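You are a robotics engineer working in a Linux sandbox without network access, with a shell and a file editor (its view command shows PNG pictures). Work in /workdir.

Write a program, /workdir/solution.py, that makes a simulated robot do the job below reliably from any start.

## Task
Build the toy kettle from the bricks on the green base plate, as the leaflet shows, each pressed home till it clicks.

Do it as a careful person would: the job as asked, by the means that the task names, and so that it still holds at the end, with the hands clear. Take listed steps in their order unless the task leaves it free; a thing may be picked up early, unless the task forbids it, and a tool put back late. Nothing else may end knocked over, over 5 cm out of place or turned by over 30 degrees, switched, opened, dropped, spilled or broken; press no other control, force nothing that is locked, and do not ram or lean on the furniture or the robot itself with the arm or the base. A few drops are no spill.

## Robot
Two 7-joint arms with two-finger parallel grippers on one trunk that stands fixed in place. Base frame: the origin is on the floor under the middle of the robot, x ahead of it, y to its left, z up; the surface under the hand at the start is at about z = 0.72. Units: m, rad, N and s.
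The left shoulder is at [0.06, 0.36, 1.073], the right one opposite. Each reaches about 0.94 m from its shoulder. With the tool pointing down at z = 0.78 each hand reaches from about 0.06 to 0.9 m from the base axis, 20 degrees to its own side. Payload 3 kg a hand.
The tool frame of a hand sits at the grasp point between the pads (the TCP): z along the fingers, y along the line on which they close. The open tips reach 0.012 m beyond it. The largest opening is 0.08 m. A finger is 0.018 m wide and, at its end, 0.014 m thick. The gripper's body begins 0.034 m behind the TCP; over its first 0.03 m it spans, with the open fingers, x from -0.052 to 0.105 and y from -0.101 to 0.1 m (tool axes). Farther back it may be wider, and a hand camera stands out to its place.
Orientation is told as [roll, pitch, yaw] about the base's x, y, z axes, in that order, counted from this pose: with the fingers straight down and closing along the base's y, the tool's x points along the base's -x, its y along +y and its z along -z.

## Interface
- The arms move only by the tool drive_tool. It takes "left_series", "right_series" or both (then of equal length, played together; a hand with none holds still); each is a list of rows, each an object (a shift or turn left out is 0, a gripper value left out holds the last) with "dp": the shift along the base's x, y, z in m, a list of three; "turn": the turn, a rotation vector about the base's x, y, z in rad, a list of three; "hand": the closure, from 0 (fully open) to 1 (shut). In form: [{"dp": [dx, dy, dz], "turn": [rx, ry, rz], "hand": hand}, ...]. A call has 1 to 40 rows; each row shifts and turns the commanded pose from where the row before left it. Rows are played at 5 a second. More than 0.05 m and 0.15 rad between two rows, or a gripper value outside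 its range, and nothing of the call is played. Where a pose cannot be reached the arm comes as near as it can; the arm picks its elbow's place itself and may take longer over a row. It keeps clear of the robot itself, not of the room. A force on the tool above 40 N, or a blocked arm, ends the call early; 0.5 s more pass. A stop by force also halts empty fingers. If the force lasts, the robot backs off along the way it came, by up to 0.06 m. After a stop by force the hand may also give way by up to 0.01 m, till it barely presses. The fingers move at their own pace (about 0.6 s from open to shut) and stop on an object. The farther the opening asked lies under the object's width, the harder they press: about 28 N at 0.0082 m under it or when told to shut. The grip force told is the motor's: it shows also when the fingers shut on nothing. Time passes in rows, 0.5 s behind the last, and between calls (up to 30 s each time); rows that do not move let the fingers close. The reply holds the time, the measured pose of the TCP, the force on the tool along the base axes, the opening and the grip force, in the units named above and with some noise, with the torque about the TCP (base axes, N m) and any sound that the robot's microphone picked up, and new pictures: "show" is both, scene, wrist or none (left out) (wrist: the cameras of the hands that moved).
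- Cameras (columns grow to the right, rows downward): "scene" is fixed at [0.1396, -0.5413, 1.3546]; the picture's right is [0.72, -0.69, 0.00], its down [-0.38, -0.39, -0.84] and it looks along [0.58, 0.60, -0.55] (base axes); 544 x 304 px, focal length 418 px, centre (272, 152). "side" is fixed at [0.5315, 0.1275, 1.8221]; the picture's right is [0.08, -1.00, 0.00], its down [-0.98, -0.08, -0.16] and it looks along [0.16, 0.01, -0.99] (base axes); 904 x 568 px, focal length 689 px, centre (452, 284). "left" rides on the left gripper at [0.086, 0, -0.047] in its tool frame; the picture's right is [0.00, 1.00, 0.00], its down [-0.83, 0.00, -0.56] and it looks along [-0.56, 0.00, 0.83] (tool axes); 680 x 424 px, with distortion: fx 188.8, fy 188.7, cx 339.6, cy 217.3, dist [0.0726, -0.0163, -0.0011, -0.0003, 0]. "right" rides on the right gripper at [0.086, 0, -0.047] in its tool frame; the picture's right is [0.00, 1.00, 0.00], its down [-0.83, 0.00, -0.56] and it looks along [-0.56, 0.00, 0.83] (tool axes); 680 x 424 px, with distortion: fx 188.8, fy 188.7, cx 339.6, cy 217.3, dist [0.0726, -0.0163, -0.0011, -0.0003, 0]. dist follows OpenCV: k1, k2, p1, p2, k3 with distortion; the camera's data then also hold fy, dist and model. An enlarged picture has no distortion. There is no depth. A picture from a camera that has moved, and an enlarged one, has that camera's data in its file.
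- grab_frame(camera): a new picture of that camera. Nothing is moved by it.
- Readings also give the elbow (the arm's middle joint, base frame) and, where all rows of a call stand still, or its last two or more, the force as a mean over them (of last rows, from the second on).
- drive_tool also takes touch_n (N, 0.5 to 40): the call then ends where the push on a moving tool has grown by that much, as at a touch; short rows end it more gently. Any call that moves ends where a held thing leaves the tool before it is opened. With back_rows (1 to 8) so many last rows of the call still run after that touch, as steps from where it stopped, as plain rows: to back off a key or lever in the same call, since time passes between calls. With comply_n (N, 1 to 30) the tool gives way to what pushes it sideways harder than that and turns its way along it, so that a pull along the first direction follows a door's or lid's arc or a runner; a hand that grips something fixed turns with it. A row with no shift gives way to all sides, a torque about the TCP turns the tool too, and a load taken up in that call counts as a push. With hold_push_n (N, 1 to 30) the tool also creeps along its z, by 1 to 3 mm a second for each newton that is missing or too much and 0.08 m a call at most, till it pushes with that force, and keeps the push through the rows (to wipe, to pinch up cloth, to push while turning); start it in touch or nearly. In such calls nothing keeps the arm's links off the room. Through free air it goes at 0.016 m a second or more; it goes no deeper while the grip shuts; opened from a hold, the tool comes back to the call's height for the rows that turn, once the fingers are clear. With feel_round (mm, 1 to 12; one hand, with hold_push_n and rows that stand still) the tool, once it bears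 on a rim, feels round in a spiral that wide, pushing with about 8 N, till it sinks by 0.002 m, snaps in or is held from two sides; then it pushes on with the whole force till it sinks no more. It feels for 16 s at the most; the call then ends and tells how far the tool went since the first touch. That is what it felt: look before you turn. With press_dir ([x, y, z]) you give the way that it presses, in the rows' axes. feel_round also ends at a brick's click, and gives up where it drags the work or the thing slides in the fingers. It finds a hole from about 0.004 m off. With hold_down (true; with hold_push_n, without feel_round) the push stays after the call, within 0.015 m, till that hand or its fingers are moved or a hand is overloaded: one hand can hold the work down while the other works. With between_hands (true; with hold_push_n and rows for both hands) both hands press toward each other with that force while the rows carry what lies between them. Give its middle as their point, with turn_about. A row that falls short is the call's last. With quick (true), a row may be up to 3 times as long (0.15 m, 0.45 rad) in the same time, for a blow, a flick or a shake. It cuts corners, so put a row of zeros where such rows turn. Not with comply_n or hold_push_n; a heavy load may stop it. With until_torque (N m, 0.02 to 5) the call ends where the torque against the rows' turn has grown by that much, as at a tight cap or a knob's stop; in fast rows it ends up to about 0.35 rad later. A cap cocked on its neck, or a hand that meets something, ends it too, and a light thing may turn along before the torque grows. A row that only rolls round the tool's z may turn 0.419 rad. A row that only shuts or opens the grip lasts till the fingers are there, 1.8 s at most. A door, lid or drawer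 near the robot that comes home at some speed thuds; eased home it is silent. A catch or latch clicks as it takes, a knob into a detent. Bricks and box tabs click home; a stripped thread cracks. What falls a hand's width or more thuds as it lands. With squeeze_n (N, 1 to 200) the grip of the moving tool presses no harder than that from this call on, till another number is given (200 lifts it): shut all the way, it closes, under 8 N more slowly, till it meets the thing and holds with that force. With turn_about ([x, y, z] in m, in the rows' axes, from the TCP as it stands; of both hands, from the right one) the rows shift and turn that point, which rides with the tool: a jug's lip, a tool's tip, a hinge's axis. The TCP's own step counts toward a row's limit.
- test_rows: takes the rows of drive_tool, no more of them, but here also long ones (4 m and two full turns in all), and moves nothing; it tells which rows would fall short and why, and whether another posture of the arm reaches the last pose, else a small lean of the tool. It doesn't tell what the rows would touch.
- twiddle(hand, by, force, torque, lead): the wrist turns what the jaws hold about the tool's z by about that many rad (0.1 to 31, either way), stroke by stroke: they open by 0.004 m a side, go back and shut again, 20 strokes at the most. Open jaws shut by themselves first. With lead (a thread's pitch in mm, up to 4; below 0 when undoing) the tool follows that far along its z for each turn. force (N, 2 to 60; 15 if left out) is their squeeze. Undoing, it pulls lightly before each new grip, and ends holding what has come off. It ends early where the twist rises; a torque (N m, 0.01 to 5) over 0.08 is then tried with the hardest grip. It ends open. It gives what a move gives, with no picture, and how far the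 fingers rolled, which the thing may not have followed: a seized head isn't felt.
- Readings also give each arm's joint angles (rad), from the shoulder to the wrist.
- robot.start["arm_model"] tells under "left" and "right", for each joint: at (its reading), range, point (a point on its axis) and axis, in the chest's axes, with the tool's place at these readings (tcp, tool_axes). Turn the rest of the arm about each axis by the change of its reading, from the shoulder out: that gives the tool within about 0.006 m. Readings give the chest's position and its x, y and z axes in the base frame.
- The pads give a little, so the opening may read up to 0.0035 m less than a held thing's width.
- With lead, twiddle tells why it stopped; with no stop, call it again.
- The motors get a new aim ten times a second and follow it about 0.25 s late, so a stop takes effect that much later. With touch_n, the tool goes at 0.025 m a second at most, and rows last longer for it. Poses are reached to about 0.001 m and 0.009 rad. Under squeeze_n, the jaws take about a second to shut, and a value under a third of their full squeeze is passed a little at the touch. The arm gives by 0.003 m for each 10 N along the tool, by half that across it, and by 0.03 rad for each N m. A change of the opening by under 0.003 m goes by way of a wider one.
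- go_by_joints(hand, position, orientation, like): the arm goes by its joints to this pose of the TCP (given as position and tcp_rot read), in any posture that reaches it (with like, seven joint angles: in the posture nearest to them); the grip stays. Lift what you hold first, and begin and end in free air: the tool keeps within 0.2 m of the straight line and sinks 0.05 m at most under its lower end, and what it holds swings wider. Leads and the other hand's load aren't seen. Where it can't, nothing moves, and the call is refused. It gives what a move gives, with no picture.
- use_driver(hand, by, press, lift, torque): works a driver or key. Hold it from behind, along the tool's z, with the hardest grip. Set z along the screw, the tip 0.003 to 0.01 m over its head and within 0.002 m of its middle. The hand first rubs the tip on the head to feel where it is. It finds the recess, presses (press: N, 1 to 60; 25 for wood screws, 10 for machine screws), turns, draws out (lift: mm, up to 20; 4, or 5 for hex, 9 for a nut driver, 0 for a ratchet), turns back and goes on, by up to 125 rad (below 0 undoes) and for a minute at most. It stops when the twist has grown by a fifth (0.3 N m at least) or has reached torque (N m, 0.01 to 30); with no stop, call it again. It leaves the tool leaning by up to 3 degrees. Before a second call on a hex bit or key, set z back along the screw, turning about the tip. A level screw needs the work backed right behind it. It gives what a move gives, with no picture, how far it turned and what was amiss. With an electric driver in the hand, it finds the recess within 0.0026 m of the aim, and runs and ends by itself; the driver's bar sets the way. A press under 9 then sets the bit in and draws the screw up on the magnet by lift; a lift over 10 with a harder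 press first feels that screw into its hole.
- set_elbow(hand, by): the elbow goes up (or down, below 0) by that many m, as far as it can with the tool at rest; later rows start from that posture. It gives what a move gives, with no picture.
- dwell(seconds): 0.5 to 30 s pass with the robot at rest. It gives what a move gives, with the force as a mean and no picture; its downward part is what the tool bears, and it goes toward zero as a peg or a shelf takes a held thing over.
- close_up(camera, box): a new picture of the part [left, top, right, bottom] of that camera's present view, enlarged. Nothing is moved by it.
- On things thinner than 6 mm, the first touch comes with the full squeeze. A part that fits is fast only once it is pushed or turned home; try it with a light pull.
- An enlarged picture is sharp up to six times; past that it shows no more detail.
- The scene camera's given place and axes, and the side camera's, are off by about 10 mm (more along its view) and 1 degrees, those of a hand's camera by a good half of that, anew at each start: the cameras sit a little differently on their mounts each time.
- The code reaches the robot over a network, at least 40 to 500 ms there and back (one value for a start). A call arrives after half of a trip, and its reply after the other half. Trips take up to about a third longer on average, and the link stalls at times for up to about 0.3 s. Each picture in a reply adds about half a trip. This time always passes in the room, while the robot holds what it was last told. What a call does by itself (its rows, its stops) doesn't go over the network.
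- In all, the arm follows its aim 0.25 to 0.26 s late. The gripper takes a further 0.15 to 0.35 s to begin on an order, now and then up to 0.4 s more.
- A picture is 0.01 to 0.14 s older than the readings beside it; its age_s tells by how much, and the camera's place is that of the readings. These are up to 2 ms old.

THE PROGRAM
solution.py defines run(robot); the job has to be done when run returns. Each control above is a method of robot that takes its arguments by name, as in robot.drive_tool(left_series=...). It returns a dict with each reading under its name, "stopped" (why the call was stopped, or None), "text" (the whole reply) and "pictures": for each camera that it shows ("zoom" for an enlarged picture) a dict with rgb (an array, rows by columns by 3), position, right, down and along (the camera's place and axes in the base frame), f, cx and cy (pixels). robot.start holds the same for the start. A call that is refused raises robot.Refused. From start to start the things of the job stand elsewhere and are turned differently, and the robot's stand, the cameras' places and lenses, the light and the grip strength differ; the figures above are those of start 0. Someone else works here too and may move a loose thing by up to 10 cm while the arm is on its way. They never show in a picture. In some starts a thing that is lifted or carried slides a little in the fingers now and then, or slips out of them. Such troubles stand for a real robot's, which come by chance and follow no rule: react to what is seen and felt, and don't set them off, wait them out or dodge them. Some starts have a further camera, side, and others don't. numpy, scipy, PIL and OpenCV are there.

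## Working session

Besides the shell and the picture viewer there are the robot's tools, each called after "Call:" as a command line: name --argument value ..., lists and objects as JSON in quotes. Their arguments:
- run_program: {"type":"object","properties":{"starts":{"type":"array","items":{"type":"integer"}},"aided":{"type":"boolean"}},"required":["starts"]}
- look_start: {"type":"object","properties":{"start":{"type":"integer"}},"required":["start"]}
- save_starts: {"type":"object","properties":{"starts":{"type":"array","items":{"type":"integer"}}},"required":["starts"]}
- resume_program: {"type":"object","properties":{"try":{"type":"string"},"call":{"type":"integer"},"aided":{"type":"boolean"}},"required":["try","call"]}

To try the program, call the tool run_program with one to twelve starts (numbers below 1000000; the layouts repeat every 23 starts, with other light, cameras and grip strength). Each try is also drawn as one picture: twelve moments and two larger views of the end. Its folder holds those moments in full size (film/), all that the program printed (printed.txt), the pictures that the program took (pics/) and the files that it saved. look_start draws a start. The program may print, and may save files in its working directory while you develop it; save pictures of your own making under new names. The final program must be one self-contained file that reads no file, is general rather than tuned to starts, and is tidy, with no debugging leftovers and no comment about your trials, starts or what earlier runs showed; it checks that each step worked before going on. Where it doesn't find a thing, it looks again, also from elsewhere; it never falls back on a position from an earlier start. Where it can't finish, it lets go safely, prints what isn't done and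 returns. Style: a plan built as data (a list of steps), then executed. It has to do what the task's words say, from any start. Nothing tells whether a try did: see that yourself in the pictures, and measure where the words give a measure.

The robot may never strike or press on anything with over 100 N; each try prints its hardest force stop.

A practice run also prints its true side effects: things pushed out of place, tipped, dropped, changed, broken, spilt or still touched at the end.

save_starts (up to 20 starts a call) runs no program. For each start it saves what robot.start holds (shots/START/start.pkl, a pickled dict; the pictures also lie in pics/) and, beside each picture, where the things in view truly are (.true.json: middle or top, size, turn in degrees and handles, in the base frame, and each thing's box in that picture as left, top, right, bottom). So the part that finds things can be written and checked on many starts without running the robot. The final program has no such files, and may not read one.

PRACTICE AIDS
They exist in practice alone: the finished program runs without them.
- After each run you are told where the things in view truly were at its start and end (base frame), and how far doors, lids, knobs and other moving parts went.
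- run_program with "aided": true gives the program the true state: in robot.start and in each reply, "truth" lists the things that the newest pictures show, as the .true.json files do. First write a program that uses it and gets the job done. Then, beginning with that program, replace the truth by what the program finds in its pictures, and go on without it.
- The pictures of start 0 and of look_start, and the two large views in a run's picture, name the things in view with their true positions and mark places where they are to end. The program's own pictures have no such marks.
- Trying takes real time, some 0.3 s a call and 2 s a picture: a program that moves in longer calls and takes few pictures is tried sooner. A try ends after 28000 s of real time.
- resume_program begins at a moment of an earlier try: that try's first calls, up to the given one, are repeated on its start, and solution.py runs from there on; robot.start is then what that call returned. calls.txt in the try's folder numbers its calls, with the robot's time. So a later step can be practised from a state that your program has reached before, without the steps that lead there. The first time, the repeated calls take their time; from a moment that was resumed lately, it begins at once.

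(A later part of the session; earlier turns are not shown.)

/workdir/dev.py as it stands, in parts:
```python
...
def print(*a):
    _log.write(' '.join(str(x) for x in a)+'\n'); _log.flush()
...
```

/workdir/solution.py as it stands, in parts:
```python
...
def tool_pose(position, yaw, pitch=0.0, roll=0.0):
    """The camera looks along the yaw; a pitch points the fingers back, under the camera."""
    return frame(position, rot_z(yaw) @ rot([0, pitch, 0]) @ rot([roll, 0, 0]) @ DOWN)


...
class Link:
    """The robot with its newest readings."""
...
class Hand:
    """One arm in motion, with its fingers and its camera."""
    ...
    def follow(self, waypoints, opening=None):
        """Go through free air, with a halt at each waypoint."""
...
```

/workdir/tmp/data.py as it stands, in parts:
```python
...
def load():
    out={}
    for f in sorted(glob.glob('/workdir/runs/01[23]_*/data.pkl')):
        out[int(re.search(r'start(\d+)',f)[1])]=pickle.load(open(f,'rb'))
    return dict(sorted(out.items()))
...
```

```bash
cd /workdir && cat src/f_hand.py src/g_job.py
```

```text
# ---------------------------------------------------------------------------- moving

CAMERA_PLACE = np.array([0.0858, 0.0, -0.0473])
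MOST_ROWS = 40
PRESS_SLANT = 0.3


class Link:
    """The robot with its newest readings."""

    def __init__(self, robot):
        self.robot, self.reading = robot, robot.start

    def drive(self, **arguments):
        self.reading = self.robot.drive_tool(**arguments)
        return self.reading


class Hand:
    """One arm in motion, with its fingers and its camera."""

    def __init__(self, link, side):
        self.link, self.side = link, side
        start = link.robot.start
        offset = [0.06, 0.36 if side == "left" else -0.36, 0.0]
        self.arm = Arm(side, start["chest position"] + offset @ np.array(start["chest axes"]))
        self.aim = self.pose
        self.lens = start["pictures"][side]
        self.camera_offset = self.lens["position"] - apply(self.pose, CAMERA_PLACE)
        self.mount = inverse(self.pose) @ self.view(self.lens, np.eye(4)).given
        self.seat = np.eye(4)
        self.held = None

    @property
    def pose(self):
        turn = Rotation.from_euler("xyz", self.link.reading[f"{self.side}_tcp_rot"])
        return frame(self.link.reading[f"{self.side}_position"], turn.as_matrix() @ DOWN)

    @property
    def opening(self):
        return self.link.reading[f"{self.side}_opening"]

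    @property
    def clicked(self):
        return any("heard" in line and "click" in line for line in self.link.reading["text"].splitlines())

    def play(self, poses, closure=None, **options):
        """Go through the poses, one to a row. Tells whether a touch or a force ended that early."""
        rows = []
        for pose in poses:
            rows.append({"dp": (pose[:3, 3] - self.aim[:3, 3]).tolist(),
                         "turn": rotvec(pose[:3, :3] @ self.aim[:3, :3].T).tolist()})
            self.aim = pose
        if closure is not None:
            rows[0]["hand"] = closure
        for first in range(0, len(rows), MOST_ROWS):
            stopped = self.link.drive(**{f"{self.side}_series": rows[first:first + MOST_ROWS]}, **options)["stopped"]
            if stopped:
                self.aim = self.pose
            if self.held and self.opening < 0.012:
                self.held = None
                raise Setback("the part slipped out of the fingers")
            if stopped:
                return True
        return False

    def follow(self, waypoints, opening=None):
        """Go through free air, with a halt at each waypoint."""
        poses = [self.aim]
        for waypoint in waypoints:
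            if not np.allclose(waypoint, poses[-1], atol=1e-4):
                poses += self.arm.between(poses[-1], waypoint, 0.025 if self.held else 0.04, 0.12) + [waypoint]
        if self.play(poses[1:] + [poses[-1]], None if opening is None else 1 - opening / WIDEST):
            raise Setback("the hand met something on its way")

    def settle(self, goal, tolerance=0.001, tries=4):
        """Correct the pose until the readings agree with the goal, at 0.05 m from the tool as well."""
        for _ in range(tries):
            pose = self.pose
            turn = np.linalg.norm(rotvec(goal[:3, :3] @ pose[:3, :3].T))
            if max(np.linalg.norm(goal[:3, 3] - pose[:3, 3]), 0.05 * turn) < tolerance:
                break
            self.aim = pose
            if self.play(self.arm.between(pose, goal, 0.02, 0.1) + [goal]):
                raise Setback("the hand met something on its way")
        self.aim = goal

    def lower(self, depth, force, stride=0.002, slant=0.0):
        """Go down until the tool meets a force. A slant offsets the arm's outward give under load."""
        shift = -depth * (UP + slant * self.arm.outward(self.aim[:3, 3]))
        return self.play(self.arm.between(self.aim, shifted(self.aim, shift), stride, 0.1), touch_n=force)

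    def press(self, force):
        """Press down on what the tool already touches. Tells whether it clicked."""
        self.lower(0.008 + force / 1400, force, 0.0015, PRESS_SLANT)
        return self.clicked

    def rise(self, height):
        self.follow([shifted(self.aim, height * UP)])

    def set_fingers(self, opening):
        if opening:
            self.held = None
        self.play([self.aim] * 2, 1 - opening / WIDEST)

    def view(self, picture, seat):
        return View({**picture, "position": picture["position"] - self.camera_offset}, seat)

    def look(self, points, margin=0.01):
        """A picture enlarged so that it just holds these points."""
        local = apply(inverse(self.pose @ self.mount @ self.seat), points)
        depth = np.maximum(local[:, 2:], 0.02)
        flat = np.clip(np.vstack([(local[:, :2] + side * margin) / depth for side in (1, -1)]), -1.5, 1.5)
        spread = np.sum(flat ** 2, axis=1, keepdims=True)
        k1, k2 = self.lens["dist"][:2]
        pixels = flat * (1 + k1 * spread + k2 * spread ** 2) * self.lens["f"] + [self.lens["cx"], self.lens["cy"]]
        size = np.array(self.lens["rgb"].shape[1::-1])
        half = size / 2 * np.clip(np.max(np.ptp(pixels, axis=0) / size), 1 / 6, 0.85)
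        middle = np.clip((pixels.min(axis=0) + pixels.max(axis=0)) / 2, half, size - half)
        box = np.r_[middle - half, middle + half].round().astype(int).tolist()
        view = self.view(self.link.robot.close_up(camera=self.side, box=box)["pictures"]["zoom"], self.seat)
        view.tool = view.given @ inverse(self.mount)
        view.occluders = [(view.tool @ frame(box.mean(axis=0)), np.ptp(box, axis=0) / 2 + 0.0007)
                          for box in finger_boxes(self.opening)]
        return view

    def facing(self, point, distance, yaw, pitch=0.0, roll=0.0):
        """A pose from which the camera looks at a point, drawn in as far as the arm needs."""
        tool = tool_pose((0, 0, 0), yaw, pitch, roll)
        tool = shifted(tool, point - apply(tool @ self.mount, [0, 0, distance]))
        while self.arm.posture(tool)[0] < 0.04:
            tool = shifted(tool, -0.005 * self.arm.outward(tool[:3, 3]))
        return tool


# ---------------------------------------------------------------------------- the job

HOVER = 0.055
IN_FINGERS = np.array([0.01, 0.0005, 0.005, 0.005, 0.2, 0.005])
CALIBRATION_VIEWS = {"left": [(20, 0, 0), (-40, 20, 0), (-90, 0, 0), (-135, 0, 0), (-70, -15, -20)],
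                     "right": [(40, 0, 0), (100, 0, 0)]}
LOOKOUTS = {"left": [(0.68, 0.30, 0), (0.72, 0.40, -90), (0.68, 0.12, 0), (0.74, 0.22, 80)],
            "right": [(0.68, -0.12, 0), (0.70, -0.26, 90), (0.68, -0.32, 0), (0.70, -0.10, -60)]}
SEARCH_OFFSETS = np.array([(0, 0), (0, 0), (1, 0), (-1, 0), (0, 1), (0, -1), (1, 1), (-1, -1), (1, -1), (-1, 1)]) * 0.0008


def patch_of_table(x, y, level, half_x, half_y):
    return np.array([(x + a * half_x, y + b * half_y, level) for a, b in product((-1, 1), repeat=2)])


class Job:
    def __init__(self, robot):
        link = Link(robot)
        self.left, self.right = self.hands = Hand(link, "left"), Hand(link, "right")
        self.table = Table(self.left.arm, self.right.arm)
        self.home = None

    # ------------------------------------------------------------------------ getting about

    def rest_pose(self, hand):
        return tool_pose([0.52, 0.40 * hand.arm.sign, self.table.level + 0.25], 0)

    def travel(self, hand, goal, opening=None):
        other = self.right if hand is self.left else self.left
        if np.linalg.norm(other.pose[:3, 3] - self.rest_pose(other)[:3, 3]) > 0.03:
            self.move(other, self.rest_pose(other))
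        self.move(hand, goal, opening)

    def move(self, hand, goal, opening=None):
        widest = max(hand.opening, opening or 0.0)
        first, *rest = self.table.route(hand.arm, hand.aim, goal, widest, hand.held)
        if first[2, 3] > hand.aim[2, 3] + 0.002 and opening is not None:
            hand.follow([first])
        hand.follow([first, *rest], opening)
        hand.settle(goal, 0.003)

    def lookout(self, hand, number):
        x, y, yaw = LOOKOUTS[hand.side][number]
        self.travel(hand, tool_pose([x, y, self.table.level + 0.25], np.radians(yaw)), WIDEST)
        return hand.look(patch_of_table(0.76, y, self.table.level, 0.2, 0.25))

    # ------------------------------------------------------------------------ looking

    def sight_plate(self):
        """The base plate as seen from the first lookout that shows it."""
        for number, hand in product(range(4), self.hands):
            plate = find_plate(self.lookout(hand, number), self.table.level)
            if plate:
                return plate
        raise Setback("the base plate is nowhere to be seen")

    def calibrate_cameras(self):
        table = self.table
        plate, sightings = self.sight_plate(), []
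        plate.pose[2, 3] = table.level
        for hand in self.hands:
            for angles in CALIBRATION_VIEWS[hand.side]:
                self.travel(hand, hand.facing(plate.centre, 0.24, *np.radians(angles)))
                view = hand.look(plate.hull, 0.025)
                seen = find_plate(view, table.level, 0.7)
                if seen:
                    sightings.append((hand.side, view, seen))
        sides = [side for side, _, _ in sightings]
        if sides.count("left") < 4 or "right" not in sides:
            raise Setback("too few good views of the base plate")
        seats, pose, misfit = calibrate(sightings)
        if misfit > 0.9:
            raise Setback("the views of the base plate disagree")
        for hand in self.hands:
            hand.seat = seats[hand.side]
        table.level = pose[2, 3]
        table.plate = self.home = turned_like(Part(BASE, pose), -np.pi / 2).pose

    def locate_leaflet(self):
        table = self.table
        for ahead, apart in ((0.68, 0.15), (0.62, 0.10), (0.66, 0.22)):
            views = []
            for hand in self.hands[::-1]:
                y = table.plate[1, 3] + hand.arm.sign * apart
                self.travel(hand, tool_pose([ahead, y, table.level + 0.24], 0, np.radians(-30)), WIDEST)
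                views.append(hand.look(patch_of_table(1.05, table.plate[1, 3], table.level + 0.05, 0.2, 0.3), 0.05))
            table.leaflet = find_leaflet(views, table.level, Part(BASE, table.plate))
            if table.leaflet is not None:
                table.fixed = leaflet_points(table.leaflet)
                table.edge = find_table_edge(self.lookout(self.left, 0), table.level)
                return
        raise Setback("the leaflet is nowhere to be seen")

    def parts_in(self, view, least=SURE):
        table = self.table
        return find_parts(view, table.level, table.model(), [leaflet_points(table.leaflet, 0.03)], table.loose, least)

    def inspect(self, hand, points, margin):
        """Look closely at a place, and bring the list of loose parts up to date with what is there."""
        table = self.table
        view = hand.look(points, margin)
        found = self.parts_in(view)
        unseen = [part for part in table.loose if not any(part.overlaps(other) for other in found)
                  and not (view.shows(part) and view.share(part) < 0.2)]
        wanted = [brick.shape for brick in table.wanted]
        table.loose = []
        for part in found + unseen:
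            if part.shape in wanted:
                wanted.remove(part.shape)
                table.loose.append(part)
        return [part for part in found if part in table.loose]

    def survey(self, hands=None):
        """Look from one place after another until all loose parts are known."""
        table = self.table

        def complete():
            return len(table.loose) == len(table.wanted)

        for number, thorough in ((0, False), (0, True), (1, True), (2, True), (3, True)):
            for hand in hands or self.hands:
                if complete():
                    return
                for hint in self.parts_in(self.lookout(hand, number), LIKELY):
                    if not any(hint.shape is part.shape and hint.overlaps(part) for part in table.loose):
                        self.inspect(hand, hint.hull, 0.03)
                middle = LOOKOUTS[hand.side][number][1]
                for x, y in product((0.84, 0.74, 0.64), middle + np.array([0, -0.13, 0.13])):
                    if thorough and not complete():
                        self.inspect(hand, patch_of_table(x, y, table.level + 0.01, 0.07, 0.085), 0.0)
        if not complete():
            raise Setback("some loose parts are nowhere to be seen")

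    def measure_model(self, view, others=(), reach=0.004):
        """Take the model's pose from a view; tells whether the view shows it where it was expected."""
        model = self.table.model()
        seen = fit(view, model, [*others, *self.table.loose], reach=reach)
        if seen.quality >= SURE:
            self.table.plate = frame([*seen.pose[:2, 3], self.table.level], rot_z(heading(seen.pose)))
        return seen.quality >= SURE

    def refind_model(self):
        table = self.table
        before = table.plate
        table.plate = turned_like(self.sight_plate(), heading(before)).pose
        jump = (table.plate[:3, 3] - before[:3, 3]) * [1, 1, 0]
        if np.linalg.norm(jump) > 0.02:
            self.home = shifted(self.home, jump)

    # ------------------------------------------------------------------------ handling

    def take(self, hand, part, grip):
        table = self.table
        self.travel(hand, shifted(part.pose @ grip.before, HOVER * UP), grip.opening)
        found = [seen for seen in self.inspect(hand, part.hull, 0.035) if seen.shape is part.shape and seen.overlaps(part)]
        if not found:
            table.loose = [other for other in table.loose if other is not part]
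            raise Setback(f"the {part.shape.name} is not where it was")
        pose = turned_like(found[0], heading(part.pose)).pose
        tool = frame([*pose[:2, 3], table.level], rot_z(heading(pose))) @ grip.before
        if (abs(wrap(heading(pose) - heading(part.pose))) > 0.2 or hand.arm.posture(tool)[0] < 0.002
                or gripper_gap(tool, grip.opening, table.obstacles(found[0])) < 0.001):
            raise Setback(f"the {part.shape.name} lies otherwise than it seemed")
        above = part.shape.box[1, 2] + 0.004
        hand.settle(shifted(tool, above * UP))
        if hand.lower(above, 5.0, 0.004):
            if hand.pose[2, 3] > tool[2, 3] + 0.004:
                raise Setback(f"the fingers landed on something at the {part.shape.name}")
            hand.rise(0.001)
        else:
            hand.settle(tool, 0.0008, 2)
        hand.set_fingers(0.0)
        table.loose.remove(found[0])
        if not grip.width - 0.005 < hand.opening < grip.width + 0.004:
            raise Setback(f"the fingers missed the {part.shape.name}")
        miss = apply(inverse(hand.pose), tool[:3, 3]) * [1, 0, 1]
        hand.held = Part(part.shape, frame(miss) @ inverse(grip.after))

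    def lay(self, hand, place):
        """Lay the held part on the table."""
        shape, tool = hand.held.shape, place @ inverse(hand.held.pose)
        self.travel(hand, shifted(tool, 0.034 * UP))
        self.inspect(hand, apply(place, shape.hull), 0.02)
        if footprint_gap(Part(shape, place), self.table.loose) < 0.004:
            raise Setback("the place for the part is no longer free")
        hand.lower(0.034 + 0.004, 3.0, 0.003)
        hand.set_fingers(min(hand.opening + 2 * SIDE_ROOM, WIDEST))
        hand.rise(HOVER)
        laid = Part(shape, place)
        self.table.loose.append(laid)
        if not any(seen.shape is shape and seen.overlaps(laid) for seen in self.inspect(hand, laid.hull, 0.035)):
            self.table.loose = [part for part in self.table.loose if part is not laid]
            raise Setback(f"the {shape.name} is not where it was laid")

    def slide_plate(self, goal):
        """Slide the model over the table under the fingertips."""
        table, hand = self.table, self.left
        for _ in range(3):
            shift = goal[:3, 3] - table.plate[:3, 3]
            if np.linalg.norm(shift) < 0.012:
                return
            touch = next(filter(None, (table.sliding_touch(share * shift) for share in (1, 0.85, 0.7, 0.5))), None)
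            if not touch:
                raise Setback("there is no place to touch the model")
            on_plate = inverse(table.plate) @ touch[0]
            self.travel(hand, shifted(touch[0], HOVER * UP), touch[1])
            self.check_model(hand)
            tool = table.plate @ on_plate
            while not hand.arm.reaches(shifted(tool, shift), 0.008):
                shift = 0.9 * shift
            hand.settle(shifted(tool, 0.008 * UP))
            if not hand.lower(0.014, 3.0):
                raise Setback("the fingertips missed the model")
            pushed = shifted(hand.aim, -0.003 * UP)
            hand.play([pushed, *hand.arm.between(pushed, shifted(pushed, shift), 0.005, 0.1)])
            table.plate = shifted(table.plate, (hand.pose[:3, 3] - tool[:3, 3]) * [1, 1, 0])
            hand.rise(0.1)
            view = hand.look(Part(BASE, table.plate).hull, 0.03)
            seen = find_plate(view, table.level)
            if seen:
                table.plate = turned_like(seen, heading(table.plate)).pose
            if not self.measure_model(view):
                raise Setback("the model did not follow the fingertips")

    def check_model(self, hand):
        view = hand.look(np.vstack([part.hull for part in self.table.model()]))
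        if not self.measure_model(view):
            raise Setback("the model is not where it was")
        return view

    def make_ready(self):
        """Lay parts within easy reach, and draw the plate in where it lies too far out."""
        table = self.table
        for _ in range(3 * len(table.wanted) + 3):
            self.survey()
            relays = ((part, table.relay(part, brick)) for part, brick in table.awkward())
            part, relay = next(((part, relay) for part, relay in relays if relay), (None, None))
            if not relay:
                break
            arm, grip, place = relay
            hand = self.left if arm is table.builder else self.right
            self.take(hand, part, grip)
            self.lay(hand, place)
        if table.plate_way():
            if min(footprint_gap(part, table.plate_way()[1:]) for part in table.loose) < 0.002:
                raise Setback("parts lie in the way of the base plate")
            self.slide_plate(table.working_place())

    # ------------------------------------------------------------------------ building

    def measure_both(self, brick):
        """See the held part and the model in one picture, so that the camera's errors cancel."""
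        table, hand = self.table, self.left
        load = Part(brick.shape, hand.pose @ hand.held.pose)
        view = hand.look(np.vstack([load.hull, brick.on(table.plate).hull]), 0.018)
        load = Part(brick.shape, view.tool @ hand.held.pose)
        seen = fit(view, [load], freedom=IN_FINGERS, axes=view.tool[:3, :3], reach=0.002)
        if seen.quality < 0.7:
            slid = (view.tool @ frame([x, 0, z], rot([0, pitch, 0])) @ hand.held.pose
                    for x, z, pitch in product((-0.01, -0.005, 0, 0.005, 0.01), (0, 0.005), (-0.2, 0, 0.2)))
            seen = max([seen, *(fit(view, [Part(brick.shape, pose)], freedom=IN_FINGERS, axes=view.tool[:3, :3])
                                for pose in slid)], key=lambda part: part.quality)
        if seen.quality < SURE:
            raise Setback(f"the {brick.shape.name} is not as it should be in the fingers")
        hand.held = Part(brick.shape, inverse(view.tool) @ seen.pose)
        if not self.measure_model(view, [seen]):
            raise Setback("the model is not where it was")

    def seat(self, brick):
        """Bring the held part on to its studs and press. Tells whether it clicked."""
        table, hand = self.table, self.left
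        beside = [other for other in table.built if other.layer == brick.layer
                  and footprint_gap(brick.on(table.plate), [other.on(table.plate)]) < 0.002]
        away = sum(np.sign(brick.column - other.column) for other in beside) * 0.0025
        above = max([other.shape.height for other in beside], default=0.0) + STUD_HEIGHT + 0.006

        def tool(height, along=0.0, across=0.0):
            place = shifted(brick.on(table.plate).pose, table.plate[:3, :3] @ [along, across, height])
            return place @ inverse(hand.held.pose)

        self.travel(hand, tool(above + 0.01, away))
        for along, across in SEARCH_OFFSETS:
            hand.settle(tool(above, away))
            self.measure_both(brick)
            if beside:
                hand.settle(tool(above, away))
                if hand.lower(above - STUD_HEIGHT - 0.001, 3.0, 0.004):
                    hand.rise(above)
                    continue
            hand.settle(tool(STUD_HEIGHT + 0.001, along, across), 0.0003, 6)
            hand.lower(0.008, 3.0, 0.001)
            height = hand.pose[2, 3] - tool(0)[2, 3]
            if hand.clicked or hand.press(18.0):
                return True
            height = hand.pose[2, 3] - tool(0)[2, 3]
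            if height < STUD_HEIGHT - 0.0006:
                return False
            hand.rise(above - height)
        raise Setback(f"the {brick.shape.name} does not find its studs")

    def press_home(self, brick):
        """Press a part that sits on its studs home with the closed fingertips."""
        table, hand = self.table, self.left
        top = brick.on(table.plate).pose @ tool_pose([brick.grip, 0, brick.shape.box[1, 2] + TIP], 0)
        top = frame(top[:3, 3], hand.aim[:3, :3])
        hand.settle(shifted(top, 0.01 * UP))
        hand.set_fingers(0.0)
        hand.lower(0.012, 3.0)
        clicked = hand.press(38.0)
        hand.rise(HOVER)
        return clicked

    def build(self, brick):
        table, hand = self.table, self.left
        self.make_ready()
        pick = table.direct_pick(brick, table.loose, table.plate)
        if not pick:
            raise Setback(f"the {brick.shape.name} cannot be reached")
        self.take(hand, *pick)
        clicked = self.seat(brick)
        hand.set_fingers(pick[1].opening)
        hand.rise(HOVER)
        table.built.append(brick)
        self.check_model(hand)
        if not clicked:
            clicked = self.press_home(brick)
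            self.check_model(hand)
        if not clicked:
            raise Setback(f"the {brick.shape.name} did not click")

    def put_plate_back(self):
        if np.linalg.norm(self.home[:2, 3] - self.table.plate[:2, 3]) > 0.025:
            self.slide_plate(self.home)

    def withdraw(self):
        for hand in self.hands:
            self.move(hand, self.rest_pose(hand), WIDEST)

    def recover(self):
        for hand in self.hands:
            if hand.pose[2, 3] < self.table.level + 0.12:
                hand.set_fingers(min(hand.opening + 2 * SIDE_ROOM, WIDEST))
                hand.rise(HOVER)


PLAN = [
    ("calibrate the hand cameras on the base plate", Job.calibrate_cameras, ()),
    ("locate the leaflet", Job.locate_leaflet, ()),
    ("find the loose parts", Job.survey, ()),
    *((f"set the {brick.shape.name} at column {brick.column + 1}", Job.build, (brick,)) for brick in KETTLE),
    ("slide the model back to where the plate lay", Job.put_plate_back, ()),
    ("take the hands away", Job.withdraw, ()),
]


def run(robot):
    job = Job(robot)
    for number, (name, action, arguments) in enumerate(PLAN):
        for _ in range(2):
            try:
                action(job, *arguments)
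                break
            except Setback as setback:
                print(f"Setback while trying to {name}: {setback}")
                job.recover()
        else:
            print("Not done:", "; ".join(name for name, _, _ in PLAN[number:]))
            return
    print("The kettle is built.")
```

```bash
cd /workdir && ls -la runs/015_start0 runs/014_start0; cat runs/015_start0/printed.txt; tail -n 60 runs/015_start0/log.txt | cut -c1-330
```

```text
runs/014_start0:
total 16700
drwxr-xr-x  2 agent agent     4096 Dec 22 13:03 .
drwxr-xr-x 28 agent agent     4096 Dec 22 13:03 ..
-rw-r--r--  1 agent agent     2320 Jan  1  1970 calls.txt
-rw-r--r--  1 agent agent  1688541 Jan  1  1970 film.png
-rw-r--r--  1 agent agent    15740 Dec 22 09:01 log.txt
-rw-r--r--  1 agent agent     1115 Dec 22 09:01 printed.txt
-rw-r--r--  1 agent agent    76048 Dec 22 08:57 solution.py
-rw-r--r--  1 agent agent 15297711 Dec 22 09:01 views.pkl

runs/015_start0:
total 1740
drwxr-xr-x  2 agent agent    4096 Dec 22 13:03 .
drwxr-xr-x 28 agent agent    4096 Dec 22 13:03 ..
-rw-r--r--  1 agent agent    4630 Jan  1  1970 calls.txt
-rw-r--r--  1 agent agent 1646341 Jan  1  1970 film.png
-rw-r--r--  1 agent agent   33879 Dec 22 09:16 log.txt
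-rw-r--r--  1 agent agent     738 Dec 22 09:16 printed.txt
-rw-r--r--  1 agent agent   76243 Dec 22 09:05 solution.py
Setback while trying to set the red two-by-six brick at column 2: the hand met something on its way
Setback while trying to set the red two-by-six brick at column 2: some loose parts are nowhere to be seen
Not done: set the red two-by-six brick at column 2; set the red two-by-eight brick at column 2; set the white two-by-two brick at column 4; set the red sloped brick at column 2; set the red sloped brick at column 6; set the yellow two-by-two plate at column 4; set the red sloped brick at column 8; set the blue one-by-two brick at column 3; set the blue one-by-two brick at column 6; set the yellow two-by-two plate at column 9; set the blue arch brick at column 3; slide the model back to where the plate lay; take the hands away
 349.4 #200   look left v113 f656
 349.4 #200   -> [<red two-by-eig [768.97 263.5  719.88] 100.3 q0.87>] 
 349.4 #200  inspect left .. 0.0000
 349.4 #201   look left v114 f350
 349.4 #201   -> [<red two-by-eig [768.93 263.55 719.86] 100.2 q0.76> <yellow two-by- [678.85 292.08 719.92] -4.1 q0.73>] 
 349.4 #201  inspect left .. 0.0000
 349.4 #202   look left v115 f1028
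 349.4 #202   -> [<red sloped bri [808.24 374.67 719.91] -90.2 q0.89>] 
 349.4 #202  inspect left .. 0.0000
 349.4 #203   look left v116 f604
 349.4 #203   -> [<yellow two-by- [678.55 292.13 719.92] -4.2 q0.90>] 
 349.4 #203  inspect left .. 0.0000
 349.4 #204   look left v117 f373
 349.4 #204   -> [<red two-by-eig [768.92 263.54 719.84] 100.3 q0.78> <yellow two-by- [678.84 292.03 719.92] 86.0 q0.75> <blue one-by-tw [632.82 334.41 719.88] -4.0 q0.66>] 
 349.4 #204  inspect left .. 0.0000
 349.4 #205   look left v118 f966
 349.4 #205   -> [<yellow two-by- [678.61 292.28 719.91] 86.0 q0.88> <red sloped bri [808.31 374.69 719.91] -90.1 q0.88>] 
 349.4 #205  inspect left .. 0.0000
 349.4 #206   look left v119 f553
 349.4 #206   -> [<yellow two-by- [678.57 292.06 719.91] 85.8 q0.87>] 
 349.4 #206  inspect left .. 0.0000
 349.4 #207   look left v120 f399
 349.4 #207   -> [<yellow two-by- [678.64 291.99 719.92] -4.1 q0.83>] 
 349.4 #207  inspect left .. 0.0000
 349.4 #208   look left v121 f901
 349.4 #208   -> [<yellow two-by- [678.58 292.25 719.91] -4.0 q0.89> <blue one-by-tw [632.79 334.28 719.87] -5.3 q0.80> <blue one-by-tw [613.94 421.21 719.91] 164.2 q0.68>] 
 366.9 #209  . l 14  [521.2 398.8 970.6] err [ 1.2  -1.2   0.68] [ 0.11  0.11 -0.11] F [0.4, 0.1, 0.0] o80.0 el[0.11 0.36 1.4 ] q[-0.3  -0.11  0.22  2.48  0.03  0.77 -0.11]  stops so far: 1
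 369.9 #210  . r 11  [ 701.5 -100.3  971.5] err [ 1.5  -0.3   1.58] [0.31 0.04 0.3 ] F [0.3, 0.8, -0.3] o80.0 el[ 0.27 -0.27  1.3 ] q[ 0.41  0.53 -0.03  1.57  0.02  1.03  1.41]  stops so far: 1
 369.9 #211  look right v122 f221
 369.9 #211  inspect right .. 0.0000
 369.9 #212   look right v123 f698
 369.9 #212   -> [<white two-by-t [ 856.03 -145.42  719.91] 21.2 q0.76>] 
 369.9 #212  inspect right .. 0.0000
 369.9 #213   look right v124 f1006
 369.9 #213   -> [<white two-by-t [ 856.23 -145.58  719.92] 21.3 q0.76>] 
 369.9 #213  inspect right .. 0.0000
 369.9 #214   look right v125 f441
 369.9 #214   -> [<blue arch bric [700.19 -75.93 719.91] 112.8 q0.80>] 
 369.9 #214  inspect right .. 0.0000
 369.9 #215   look right v126 f582
 369.9 #215   -> [<blue arch bric [700.18 -75.97 719.92] 112.7 q0.81>] 
 369.9 #215  inspect right .. 0.0000
 369.9 #216   look right v127 f872
 369.9 #216   -> [] 
 369.9 #216  inspect right .. 0.0000
 369.9 #217   look right v128 f343
 369.9 #217   -> [<red two-by-six [615.77 -44.66 719.86] 89.9 q0.77> <blue arch bric [700.19 -75.96 719.91] 112.7 q0.81> <white two-by-t [ 855.69 -145.    719.92] 21.3 q0.56>] 
 369.9 #217  inspect right .. 0.0000
 369.9 #218   look right v129 f466
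 369.9 #218   -> [<red two-by-six [615.83 -44.68 719.86] 90.0 q0.80> <blue arch bric [700.17 -75.99 719.9 ] 112.8 q0.82>] 
 369.9 #218  inspect right .. 0.0000
 369.9 #219   look right v130 f727
 369.9 #219   -> [<yellow two-by- [ 652.73 -135.02  719.92] 22.6 q0.81>] 
 369.9 #219  inspect right .. 0.0000
 369.9 #220   look right v131 f377
 369.9 #220   -> [<red two-by-six [615.82 -44.66 719.92] 90.0 q0.75> <blue arch bric [700.17 -75.98 719.91] 112.9 q0.79>] 
 369.9 #220 PRINT Setback while trying to set the red two-by-six brick at column 2: some loose parts are nowhere to be seen
 369.9 #220 recover
 369.9 #220 PRINT Not done: set the red two-by-six brick at column 2; set the red two-by-eight brick at column 2; set the white two-by-two brick at column 4; set the red sloped brick at column 2; set the red sloped brick at column 6; set the yellow two-by-two plate at column 4; set the red sloped brick at column 8; set the blue 
 369.9 #220 END real 657
```

View /workdir/start0/pics/000_scene.png

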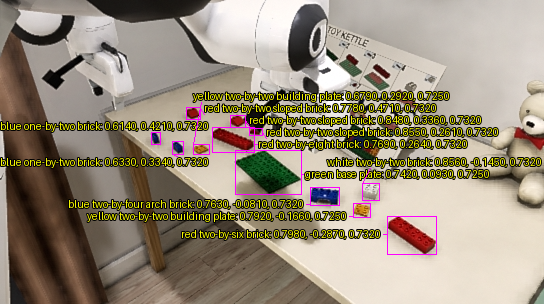

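View /workdir/runs/015_start0/film.png

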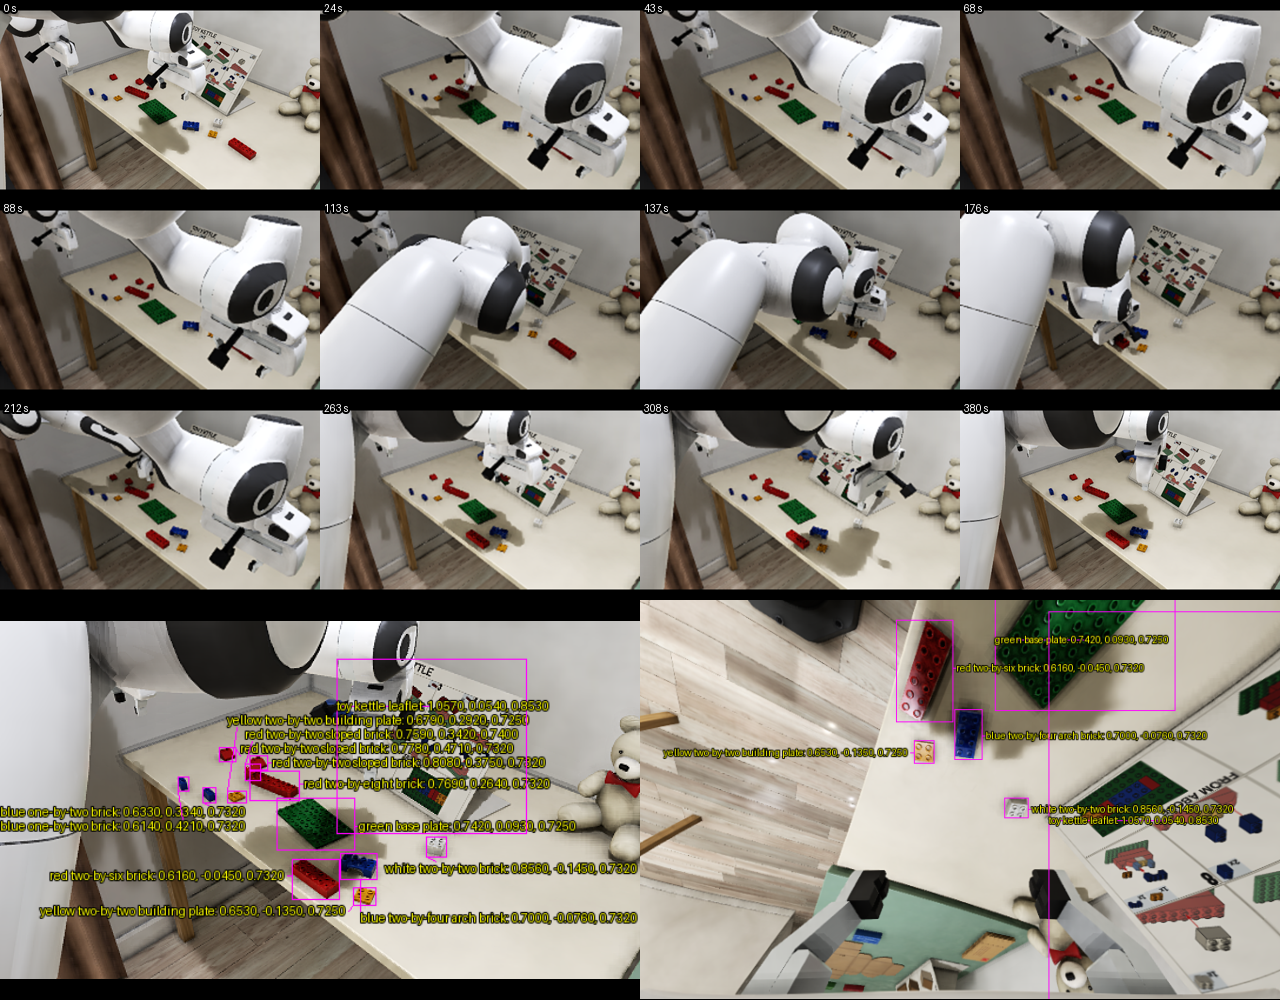

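```bash
cd /workdir && grep -n "forearm\|blocked" runs/015_start0/log.txt runs/014_start0/log.txt | cut -c1-420; grep -n -B22 -A6 "blocked" runs/015_start0/log.txt | cut -c1-300 | head -60
```

```text
runs/015_start0/log.txt:191: 221.8 #114   . l 12  [771.6 335.5 771.5] err [ 35.63 -39.57   0.4 ] [-0.54 -0.55  2.87] F [0.8, 0.0, -0.2] o30.9 el[0.35 0.44 1.19] q[-0.38  0.95  0.45  1.57 -0.26  0.61 -1.04]  the left forearm leant on something, up to 60 N stops so far: 1 stopped in row 10 (left hand): the arm was blocked (forearm on something outside)
runs/014_start0/log.txt:187: 220.9 #110   . l 11  [807.4 365.5 770.5] err [ 11.56 -24.89  -0.1 ] [ 0.17 -0.05  1.63] F [-0.3, 0.9, 0.6] o31.2  the left forearm leant on something, up to 61 N stops so far: 1 stopped in row 10 (left hand): the arm was blocked (forearm on something outside); the commanded pose is now the measured one
runs/014_start0/log.txt:190: 222.5 #111  . l 2  [806.1 364.5 769.5] err [-1.3 -1.  -1. ] [-0.   -0.   -0.11] F [0.4, 0.3, -0.3] o41.5  the left forearm leant on something, up to 15 N stops so far: 1
runs/014_start0/log.txt:191: 223.7 #112  . l 4  [805.5 364.4 774.4] err [ -1.9  -1.1 -51.1] [ 0.02 -0.18 -0.08] F [-0.4, 0.6, -0.2] o41.5  the left forearm leant on something, up to 26 N stops so far: 2 stopped in row 2 (left hand): the arm was blocked; the commanded pose is now the measured one
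169- 196.3 #101   . l 2  [846.5 345.3 735.2] err [-0.52  0.16 -0.12] [-0.11 -0.01  0.02] F [0.4, 0.1, -1.0] o42.1 el[0.39 0.38 1.06] q[-0.15  1.37  0.38  0.77 -0.43  1.06 -1.31] 
170- 198.2 #102   . l 2  [847.2 344.9 735.9] err [ 0.18 -0.24  0.58] [ 0.42 -0.12  0.14] F [-0.1, -0.9, 0.8] o31.0 el[0.39 0.38 1.06] q[-0.15  1.37  0.38  0.76 -0.43  1.07 -1.3 ] 
171- 198.2 #102  lay left [808.   375.   719.92] -90.0
172- 200.7 #103   . l 8  [806.7 383.6 770. ] err [-1.3  -0.95  0.1 ] [ 0.23  0.17 -0.3 ] F [-0.6, -0.7, 0.8] o31.0 el[0.37 0.43 1.15] q[-0.33  1.1   0.44  1.22 -0.49  0.93 -1.38] 
173- 200.7 #103   inspect left .. 0.0200
174- 200.7 #104    look left v44 f752
175- 200.7 #104    -> [] 
176- 205.1 #105   . l 13 {'touch_n': 3.0} [808.2 383.4 735.7] err [ 0.2  -1.15  3.8 ] [ 0.23  0.17 -0.3 ] F [0.3, -0.7, 0.9] o31.0 el[0.38 0.43 1.13] q[-0.31  1.18  0.41  1.17 -0.5   0.9  -1.39]  stopped in row 13 (left hand): TOUCH
177- 206.5 #106   . l 2  [808.2 383.5 735.7] err [0.  0.1 0. ] [0. 0. 0.] F [1.0, 0.5, -0.3] o41.1 el[0.38 0.43 1.13] q[-0.31  1.17  0.41  1.17 -0.5   0.9  -1.39] 
178- 208.2 #107   . l 4  [806.7 384.2 790.3] err [-1.5  0.8 -0.4] [-0.   -0.06 -0.  ] F [-0.4, 0.0, -1.2] o41.1 el[0.37 0.43 1.16] q[-0.33  1.06  0.44  1.24 -0.48  0.95 -1.39] 
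179- 208.2 #107   inspect left .. 0.0350
180- 208.2 #108    look left v45 f598
181- 208.2 #108    -> [<red sloped bri [808.   374.51 719.89] -90.2 q0.82>] 
182- 208.2 #108  take left <red sloped bri [855.37 260.68 719.89] 123.5 q0.72> <grip c1.0 [ 0.    0.   17.04] sw[ 0. 12. -0.] y180 o42>
183- 211.9 #109   . l 9  [854.8 261.3 791.7] err [-0.57  0.62 -0.24] [ 0.41 -0.06  0.22] F [-0.5, 0.4, 0.0] o41.1 el[0.38 0.37 1.12] q[-0.15  1.19  0.42  1.02 -0.3   0.87 -0.81] 
184- 211.9 #109   inspect left .. 0.0350
185- 211.9 #110    look left v46 f508
186- 211.9 #110    -> [<red sloped bri [855.16 260.97 719.87] 123.0 q0.78>] 
187- 214.4 #111   . l 3  [855.  260.9 763.9] err [-0.16 -0.07 -0.46] [-0.31 -0.21  0.23] F [0.3, 0.2, -0.1] o41.1 el[0.38 0.37 1.1 ] q[-0.14  1.25  0.42  0.97 -0.29  0.84 -0.83] 
188- 216.7 #112   . l 7 {'touch_n': 5.0} [854.8 260.7 736.9] err [-0.36 -0.27 -0.06] [-0.31 -0.21  0.23] F [0.1, 0.5, -0.3] o41.1 el[0.39 0.37 1.08] q[-0.12  1.32  0.41  0.91 -0.29  0.83 -0.84] 
189- 218.4 #113   . l 2  [854.9 260.9 737.1] err [-0.26 -0.07  0.14] [-0.31 -0.21  0.23] F [0.5, -0.2, 0.2] o30.9 el[0.39 0.37 1.08] q[-0.13  1.32  0.41  0.92 -0.29  0.83 -0.84] 
190- 218.4 #113  lay left [736.   375.   719.92] 112.5
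191: 221.8 #114   . l 12  [771.6 335.5 771.5] err [ 35.63 -39.57   0.4 ] [-0.54 -0.55  2.87] F [0.8, 0.0, -0.2] o30.9 el[0.35 0.44 1.19] q[-0.38  0.95  0.45  1.57 -0.26  0.61 -1.04]  the left forearm leant on something, up to 60 N stops so far: 1 stopped in row 10 (left hand): the arm was blocked (f
192- 221.8 #114 PRINT Setback while trying to set the red two-by-six brick at column 2: the hand met something on its way
193- 221.8 #114 recover
194- 223.6 #115  . l 2  [771.7 335.3 771.6] err [ 0.1 -0.2  0.1] [ 0.   -0.   -0.11] F [0.0, -0.9, 0.1] o41.3 el[0.35 0.44 1.19] q[-0.38  0.95  0.45  1.57 -0.26  0.61 -1.04]  stops so far: 1
195- 225.2 #116  . l 4  [771.4 334.8 826.7] err [-0.2 -0.7  0.2] [ 0.   -0.   -0.11] F [0.1, -0.8, -0.1] o41.3 el[0.34 0.44 1.23] q[-0.41  0.84  0.48  1.61 -0.23  0.68 -1.04]  stops so far: 1
196- 225.2 #116 build <red two-by-six c1>
197- 228.9 #117  . l 14  [680.4 298.8 970.1] err [ 0.4  -1.2   0.18] [-0.17  0.   -0.23] F [0.4, 0.1, -0.2] o80.0 el[0.24 0.37 1.34] q[-0.16  0.34  0.28  1.89 -0.11  0.92  0.17]  stops so far: 1
```

View /workdir/start0/pics/000_side.png

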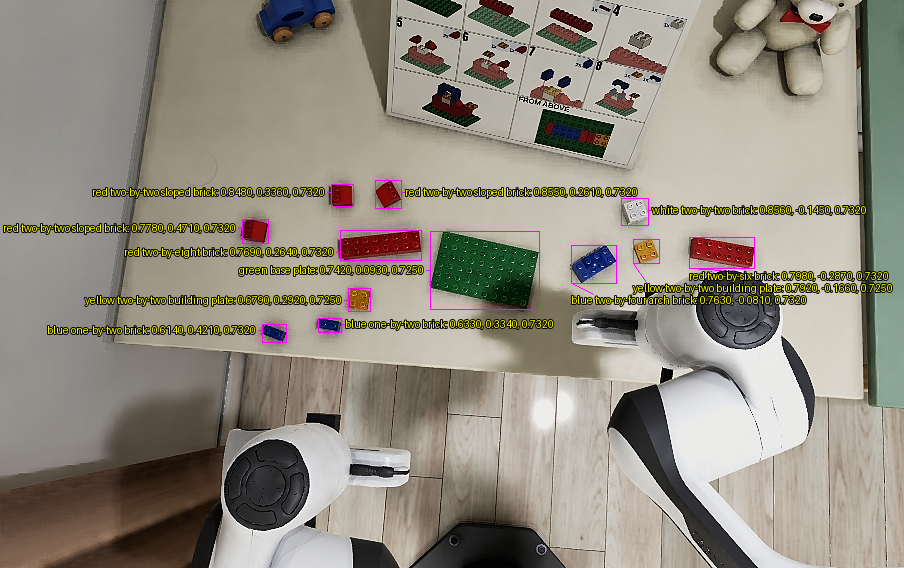

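```bash
cd /workdir && cat tmp/kin.py tmp/v.py tmp/vis.py tmp/data.py tmp/t6.py; ls shots/0 shots/0/pics; python -c "
import pickle,numpy as np
s=pickle.load(open('shots/0/start.pkl','rb'));print(s.keys());print(s['arm_model']['left'])"
```

```text
import pickle,numpy as np
from scipy.spatial.transform import Rotation as Ro
from scipy.optimize import least_squares
d=pickle.load(open('shots/0/start.pkl','rb'))
def fk(m,q):
    R=np.eye(3);t=np.zeros(3)
    for a,p,qq,q0 in zip(m['axis'],m['point'],q,m['at']):
        a=np.array(a)/np.linalg.norm(a);p=np.array(p)
        Q=Ro.from_rotvec(a*(qq-q0)).as_matrix()
        t=t+R@(p-Q@p);R=R@Q
    return R@np.array(m['tcp'])+t+[0,0,1.073], R@np.array(m['tool_axes']).T
m=d['arm_model']['left']
for s in range(1,6):
    e=pickle.load(open(f'shots/{s}/start.pkl','rb'))
    print(fk(m,e['left_joint angles'])[0]-e['left_position'])
P=np.array(m['point'])
print(np.linalg.norm(P[3]-P[1]),np.linalg.norm(P[5]-P[3]),P[5]-m['tcp'])
L=np.linalg.norm(P[3]-P[1])+np.linalg.norm(P[5]-P[3])
for z in (0.735,0.75,0.78,0.82,0.87):
  print(z,[(th,round(np.sqrt(L**2-(1.073-(z+0.207*np.cos(np.radians(th))-0.088*np.sin(np.radians(th))))**2)+0.207*np.sin(np.radians(th))+0.088*np.cos(np.radians(th)),3).item()) for th in (0,5,10,15,20,25,30,35,40,45)])
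import re
rows=[]
for l in open('all.txt'):
    if l.startswith('=='): s=int(l.split()[1]);continue
    mm=re.match(r'\s+(.*?) \[(.*?)\] \[.*?\] (\S+)',l)
    c=np.array(eval(mm[2]))
    dl=np.hypot(c[0]-.06,c[1]-.36);dr=np.hypot(c[0]-.06,c[1]+.36)
    if s<23 and (min(dl,dr)>0.775 or 'base' in mm[1]) and 'leaf' not in mm[1]: rows.append((s,mm[1].replace('two-by-','').replace(' brick',''),round(float(min(dl,dr)),3)))
for s in range(23): print(s,[r[1:] for r in rows if r[0]==s])
import sys,pickle,cv2,numpy as np
exec(open('/workdir/tmp/vis.py').read())
def loadview(r):
    rgb=cv2.imdecode(r['jpg'],1)[:,:,::-1]; g=r['given']
    v=View(dict(rgb=rgb,position=g[:3,3],right=g[:3,0],down=g[:3,1],along=g[:3,2],f=r['focal'],cx=r['middle'][0]+.5,cy=r['middle'][1]+.5),inverse(g)@r['pose'],r['occ'])
    v.tool=r['tool']
    v.model=[] if r['plate'] is None else [Part(BASE,r['plate'])]+[b.on(r['plate']) for b in KETTLE[:r['built']]]
    v.loose=[Part(LOOSE_SHAPES[i],p) for i,p in r['loose']]; v.level=r['level']
    v.held=[] if not r['held'] else [Part(LOOSE_SHAPES[r['held'][0]],r['tool']@r['held'][1])]
    return v
def views(run): return pickle.load(open(glob.glob(f'/workdir/runs/{run}*')[0]+'/views.pkl','rb'))
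if __name__=='__main__' and len(sys.argv)>2:
    V=views(sys.argv[1]); ims=[]
    for a in sys.argv[2:]:
        v=loadview(V[int(a.rstrip('r'))]); im=draw(v,[] if a[-1]=='r' else v.model+v.loose+v.held)
        cv2.putText(im,a,(5,20),0,.6,(0,0,255),2); ims.append(im)
    mont(ims,'/workdir/tmp/g.png',1 if len(ims)==1 else 2 if len(ims)<7 else 3,680 if len(ims)<5 else 560 if len(ims)<7 else 440)
import sys; sys.path.insert(0,'/workdir/tmp')
from data import *; from mont import mont
import glob,time
np.set_printoptions(suppress=True,linewidth=200,precision=2)
for f in sorted(glob.glob('/workdir/src/*.py')): exec(compile(open(f).read(),f,'exec'))
def shape_of(n):
    for k,s in (('base',BASE),('six',RED_SIX),('eight',RED_EIGHT),('white',WHITE),('slope',SLOPE),('yellow',YELLOW),('one-by',POST),('arch',ARCH)):
        if k in n: return s
def true_part(t):
    s=shape_of(t['name'])
    return Part(s,frame([*t['centre'][:2],t['foot_top_z'][0]],rot_z(np.radians(t['yaw']+(90 if s is POST else 0)))))
def draw(view,parts,others=(),z=1,crop=None):
    im=cv2.resize(np.clip(view.rgb[:,:,::-1],0,255).astype(np.uint8),None,fx=z,fy=z,interpolation=cv2.INTER_CUBIC)
    for p in parts:
        e=visible_edges(view,[p],[q for q in list(parts)+list(others) if q is not p])
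        for u in view.project(apply(p.pose,e.points)):
            cv2.circle(im,tuple(((u+.5)*z*8-4).astype(int).tolist()),6 if z>1 else 3,(255,255,0),-1,cv2.LINE_AA,3)
    return im
R0=np.diag([-1.,1,-1])
def debias(D):
    for s in D:
        for h in ('left','right'):
            X=[x for x in D[s] if x['hand']==h]
            b=np.median([np.array(x['pic']['position'])-x['pos']-Rotation.from_euler('xyz',x['rpy']).as_matrix()@R0@[0.0858,0,-0.0473] for x in X],axis=0)
            for x in X: x['pic']['position']=np.array(x['pic']['position'])-b
    return D
def leaf_pts(t):
    y=np.radians(t['yaw']); P=frame([*t['centre'][:2],0.72],rot_z(y))
    return apply(P,[[sx*.21,yy,zz] for sx in(-1,1) for yy,zz in((-.0965+.017,0.03),(0.056,.265))])
import pickle,glob,re,numpy as np
def load():
    out={}
    for f in sorted(glob.glob('/workdir/runs/01[23]_*/data.pkl')):
        out[int(re.search(r'start(\d+)',f)[1])]=pickle.load(open(f,'rb'))
    return dict(sorted(out.items()))
def truth(s,d=None):
    import json
    th={}
    for f in glob.glob(f'/workdir/shots/{s%23}/pics/*.true.json'):
        for t in json.load(open(f))['things']: th[(t['name'],tuple(t['centre']))]=t
    for x in d or []:
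        for t in x['truth'] or []:
            if 'leaflet' in t['name']: th[(t['name'],tuple(t['centre']))]=t
    return list(th.values())
exec(open('/workdir/tmp/vis.py').read())
D=load()
def table(s):
    tr=truth(s,D.get(s)); T=[true_part(t) for t in tr if 'leaflet' not in t['name'] and shape_of(t['name'])]
    t=Table(Arm('left',np.array([.06,.36,1.073])),Arm('right',np.array([.06,-.36,1.073])),edge=0.58)
    t.plate=turned_like([p for p in T if p.shape is BASE][0],-np.pi/2).pose; t.loose=[p for p in T if p.shape is not BASE]
    l=[x for x in tr if 'leaflet' in x['name']]
    L=frame([*l[0]['centre'][:2],0.72],rot_z(np.radians(l[0]['yaw'])))@frame([0,-.0995,0]) if l else frame([.93,.05,.72],rot_z(-np.pi/2))
    t.leaflet=L; t.fixed=leaflet_points(L); return t
def gdesc(g):
    sw,y=swing_and_yaw(g.before); return f"c{g.cost:.1f}" if g.cost else ''
if __name__=='__main__':
  for s in [int(a) for a in sys.argv[1:]] or range(23):
    t=table(s); t0=time.time(); msg=[]
    for b in KETTLE:
        for _ in range(14):
            plan=next(((p,r) for p,br in t.awkward() for r in [t.relay(p,br)] if r),None)
            if not plan: break
            p,(arm,g,place)=plan
            msg.append(f"{arm.side[0].upper()}:{p.shape.name.split()[0][0]}{p.shape.name.split()[1][-5:]}{gdesc(g)}"); p.pose=place
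        w=t.working_place(); d=np.linalg.norm(w-t.plate)
        if d>0: msg.append(f'drag{d*1e3:.0f}'+('!!' if min(footprint_gap(p,t.plate_way()) for p in t.loose)<0.004 else '')); t.plate=w
        pk=t.direct_pick(b,t.loose,t.plate)
        if not pk: msg.append('FAIL '+b.shape.name); break
        t.loose.remove(pk[0]); t.built.append(b); msg.append('.' if pk[1].cost==0 else '*')
    print(s,f'{time.time()-t0:.0f}s',' '.join(msg).replace('. ','.'))
shots/0:
pics
start.pkl

shots/0/pics:
000_left.json
000_left.png
000_left.true.json
000_right.json
000_right.png
000_right.true.json
000_scene.json
000_scene.png
000_scene.true.json
000_side.json
000_side.png
000_side.true.json
dict_keys(['stopped', 'text', 't', 'left_position', 'left_tcp_rot', 'left_force', 'left_ft_torque', 'left_opening', 'left_grasp_force', 'left_joint angles', 'left_elbow', 'right_position', 'right_tcp_rot', 'right_force', 'right_ft_torque', 'right_opening', 'right_grasp_force', 'right_joint angles', 'right_elbow', 'chest position', 'chest axes', 'pictures', 'arm_model'])
{'at': [0.09372, -0.27646, 0.13125, 2.67158, 0.05271, 0.74491, 0.18117], 'range': [[-2.86234, 2.86234], [-1.72788, 1.72788], [-2.86234, 2.86234], [0.10472, 3.03687], [-2.86234, 2.86234], [-0.57596, 3.12414], [-3.64774, 2.07694]], 'point': [[0.06, 0.36, 0.0], [0.06, 0.36, 0.0], [-0.0259, 0.3681, 0.304], [0.0515, 0.35, 0.3263], [0.3663, 0.2879, 0.0999], [0.3663, 0.2879, 0.0999], [0.4529, 0.272, -0.0071]], 'axis': [[0.0, 0.0, -1.0], [0.0936, 0.9956, 0.0], [0.2717, -0.0255, -0.962], [0.218, 0.9753, 0.0357], [-0.6668, 0.1222, 0.7352], [0.1802, 0.9836, -0.0001], [0.0001, 0.0, 1.0]], 'slides': [False, False, False, False, False, False, False], 'tcp': [0.4529, 0.272, -0.1071], 'tool_axes': [[-1.0, 0.0, 0.0001], [0.0, 1.0, 0.0], [-0.0001, 0.0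, -1.0]]}
```

```bash
cd /workdir
cat > exp.py <<'E'

import sys
np.set_printoptions(suppress=True,linewidth=200,precision=3)
def run(robot):
    link=Link(robot); h=Hand(link,'left')
    def show(n,r=None):
        if r: link.reading=r
        r=link.reading
        ex=[l[:150] for l in r['text'].split('\n') if not l.startswith(('t:','left_','right_','chest')) and 'joints allow' not in l and l.strip()]
        print(n,f"t{r['t']:.1f}",np.array(r['left_position']),'el',np.array(r['left_elbow']),'q',np.array(r['left_joint angles']).round(2),*ex)
    def go(p,yaw,pitch=0):
        h.follow([tool_pose(p,np.radians(yaw),np.radians(pitch))]); show(f'go {yaw}')
    show('start')
    go([.72,.30,.85],0); go([.72,.30,.85],-90)
    show('up',robot.set_elbow(hand='left',by=0.2))
    go([.72,.30,.85],-90); go([.72,.30,.85],-180); go([.72,.30,.85],-90); go([.72,.30,.85],0); go([.72,.30,.85],90)
    show('down',robot.set_elbow(hand='left',by=-0.02))
    go([.72,.30,.85],0); go([.72,.30,.85],-90)
    r=link.reading; q=np.array(r['left_joint angles']); q[0]+=0.5; q[2]-=0.8
    show('joints',robot.go_by_joints(hand='left',position=r['left_position'],orientation=r['left_tcp_rot'],like=q.tolist()))
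    h.aim=h.pose
    go([.72,.30,.85],-90); show('dwell',robot.dwell(seconds=5))
    go([.72,.30,.85],-180); go([.72,.30,.85],0); go([.72,.10,.85],-90); go([.62,.42,.85],-90);go([.75,.42,.85],-90);go([.72,.10,.85],-90)
    show('down',robot.set_elbow(hand='left',by=-0.03))
    go([.62,.42,.85],-90);go([.75,.42,.85],-90);go([.72,.10,.85],-90)
E
cat src/[a-f]*.py exp.py > solution.py
```

```text
(no output)
```

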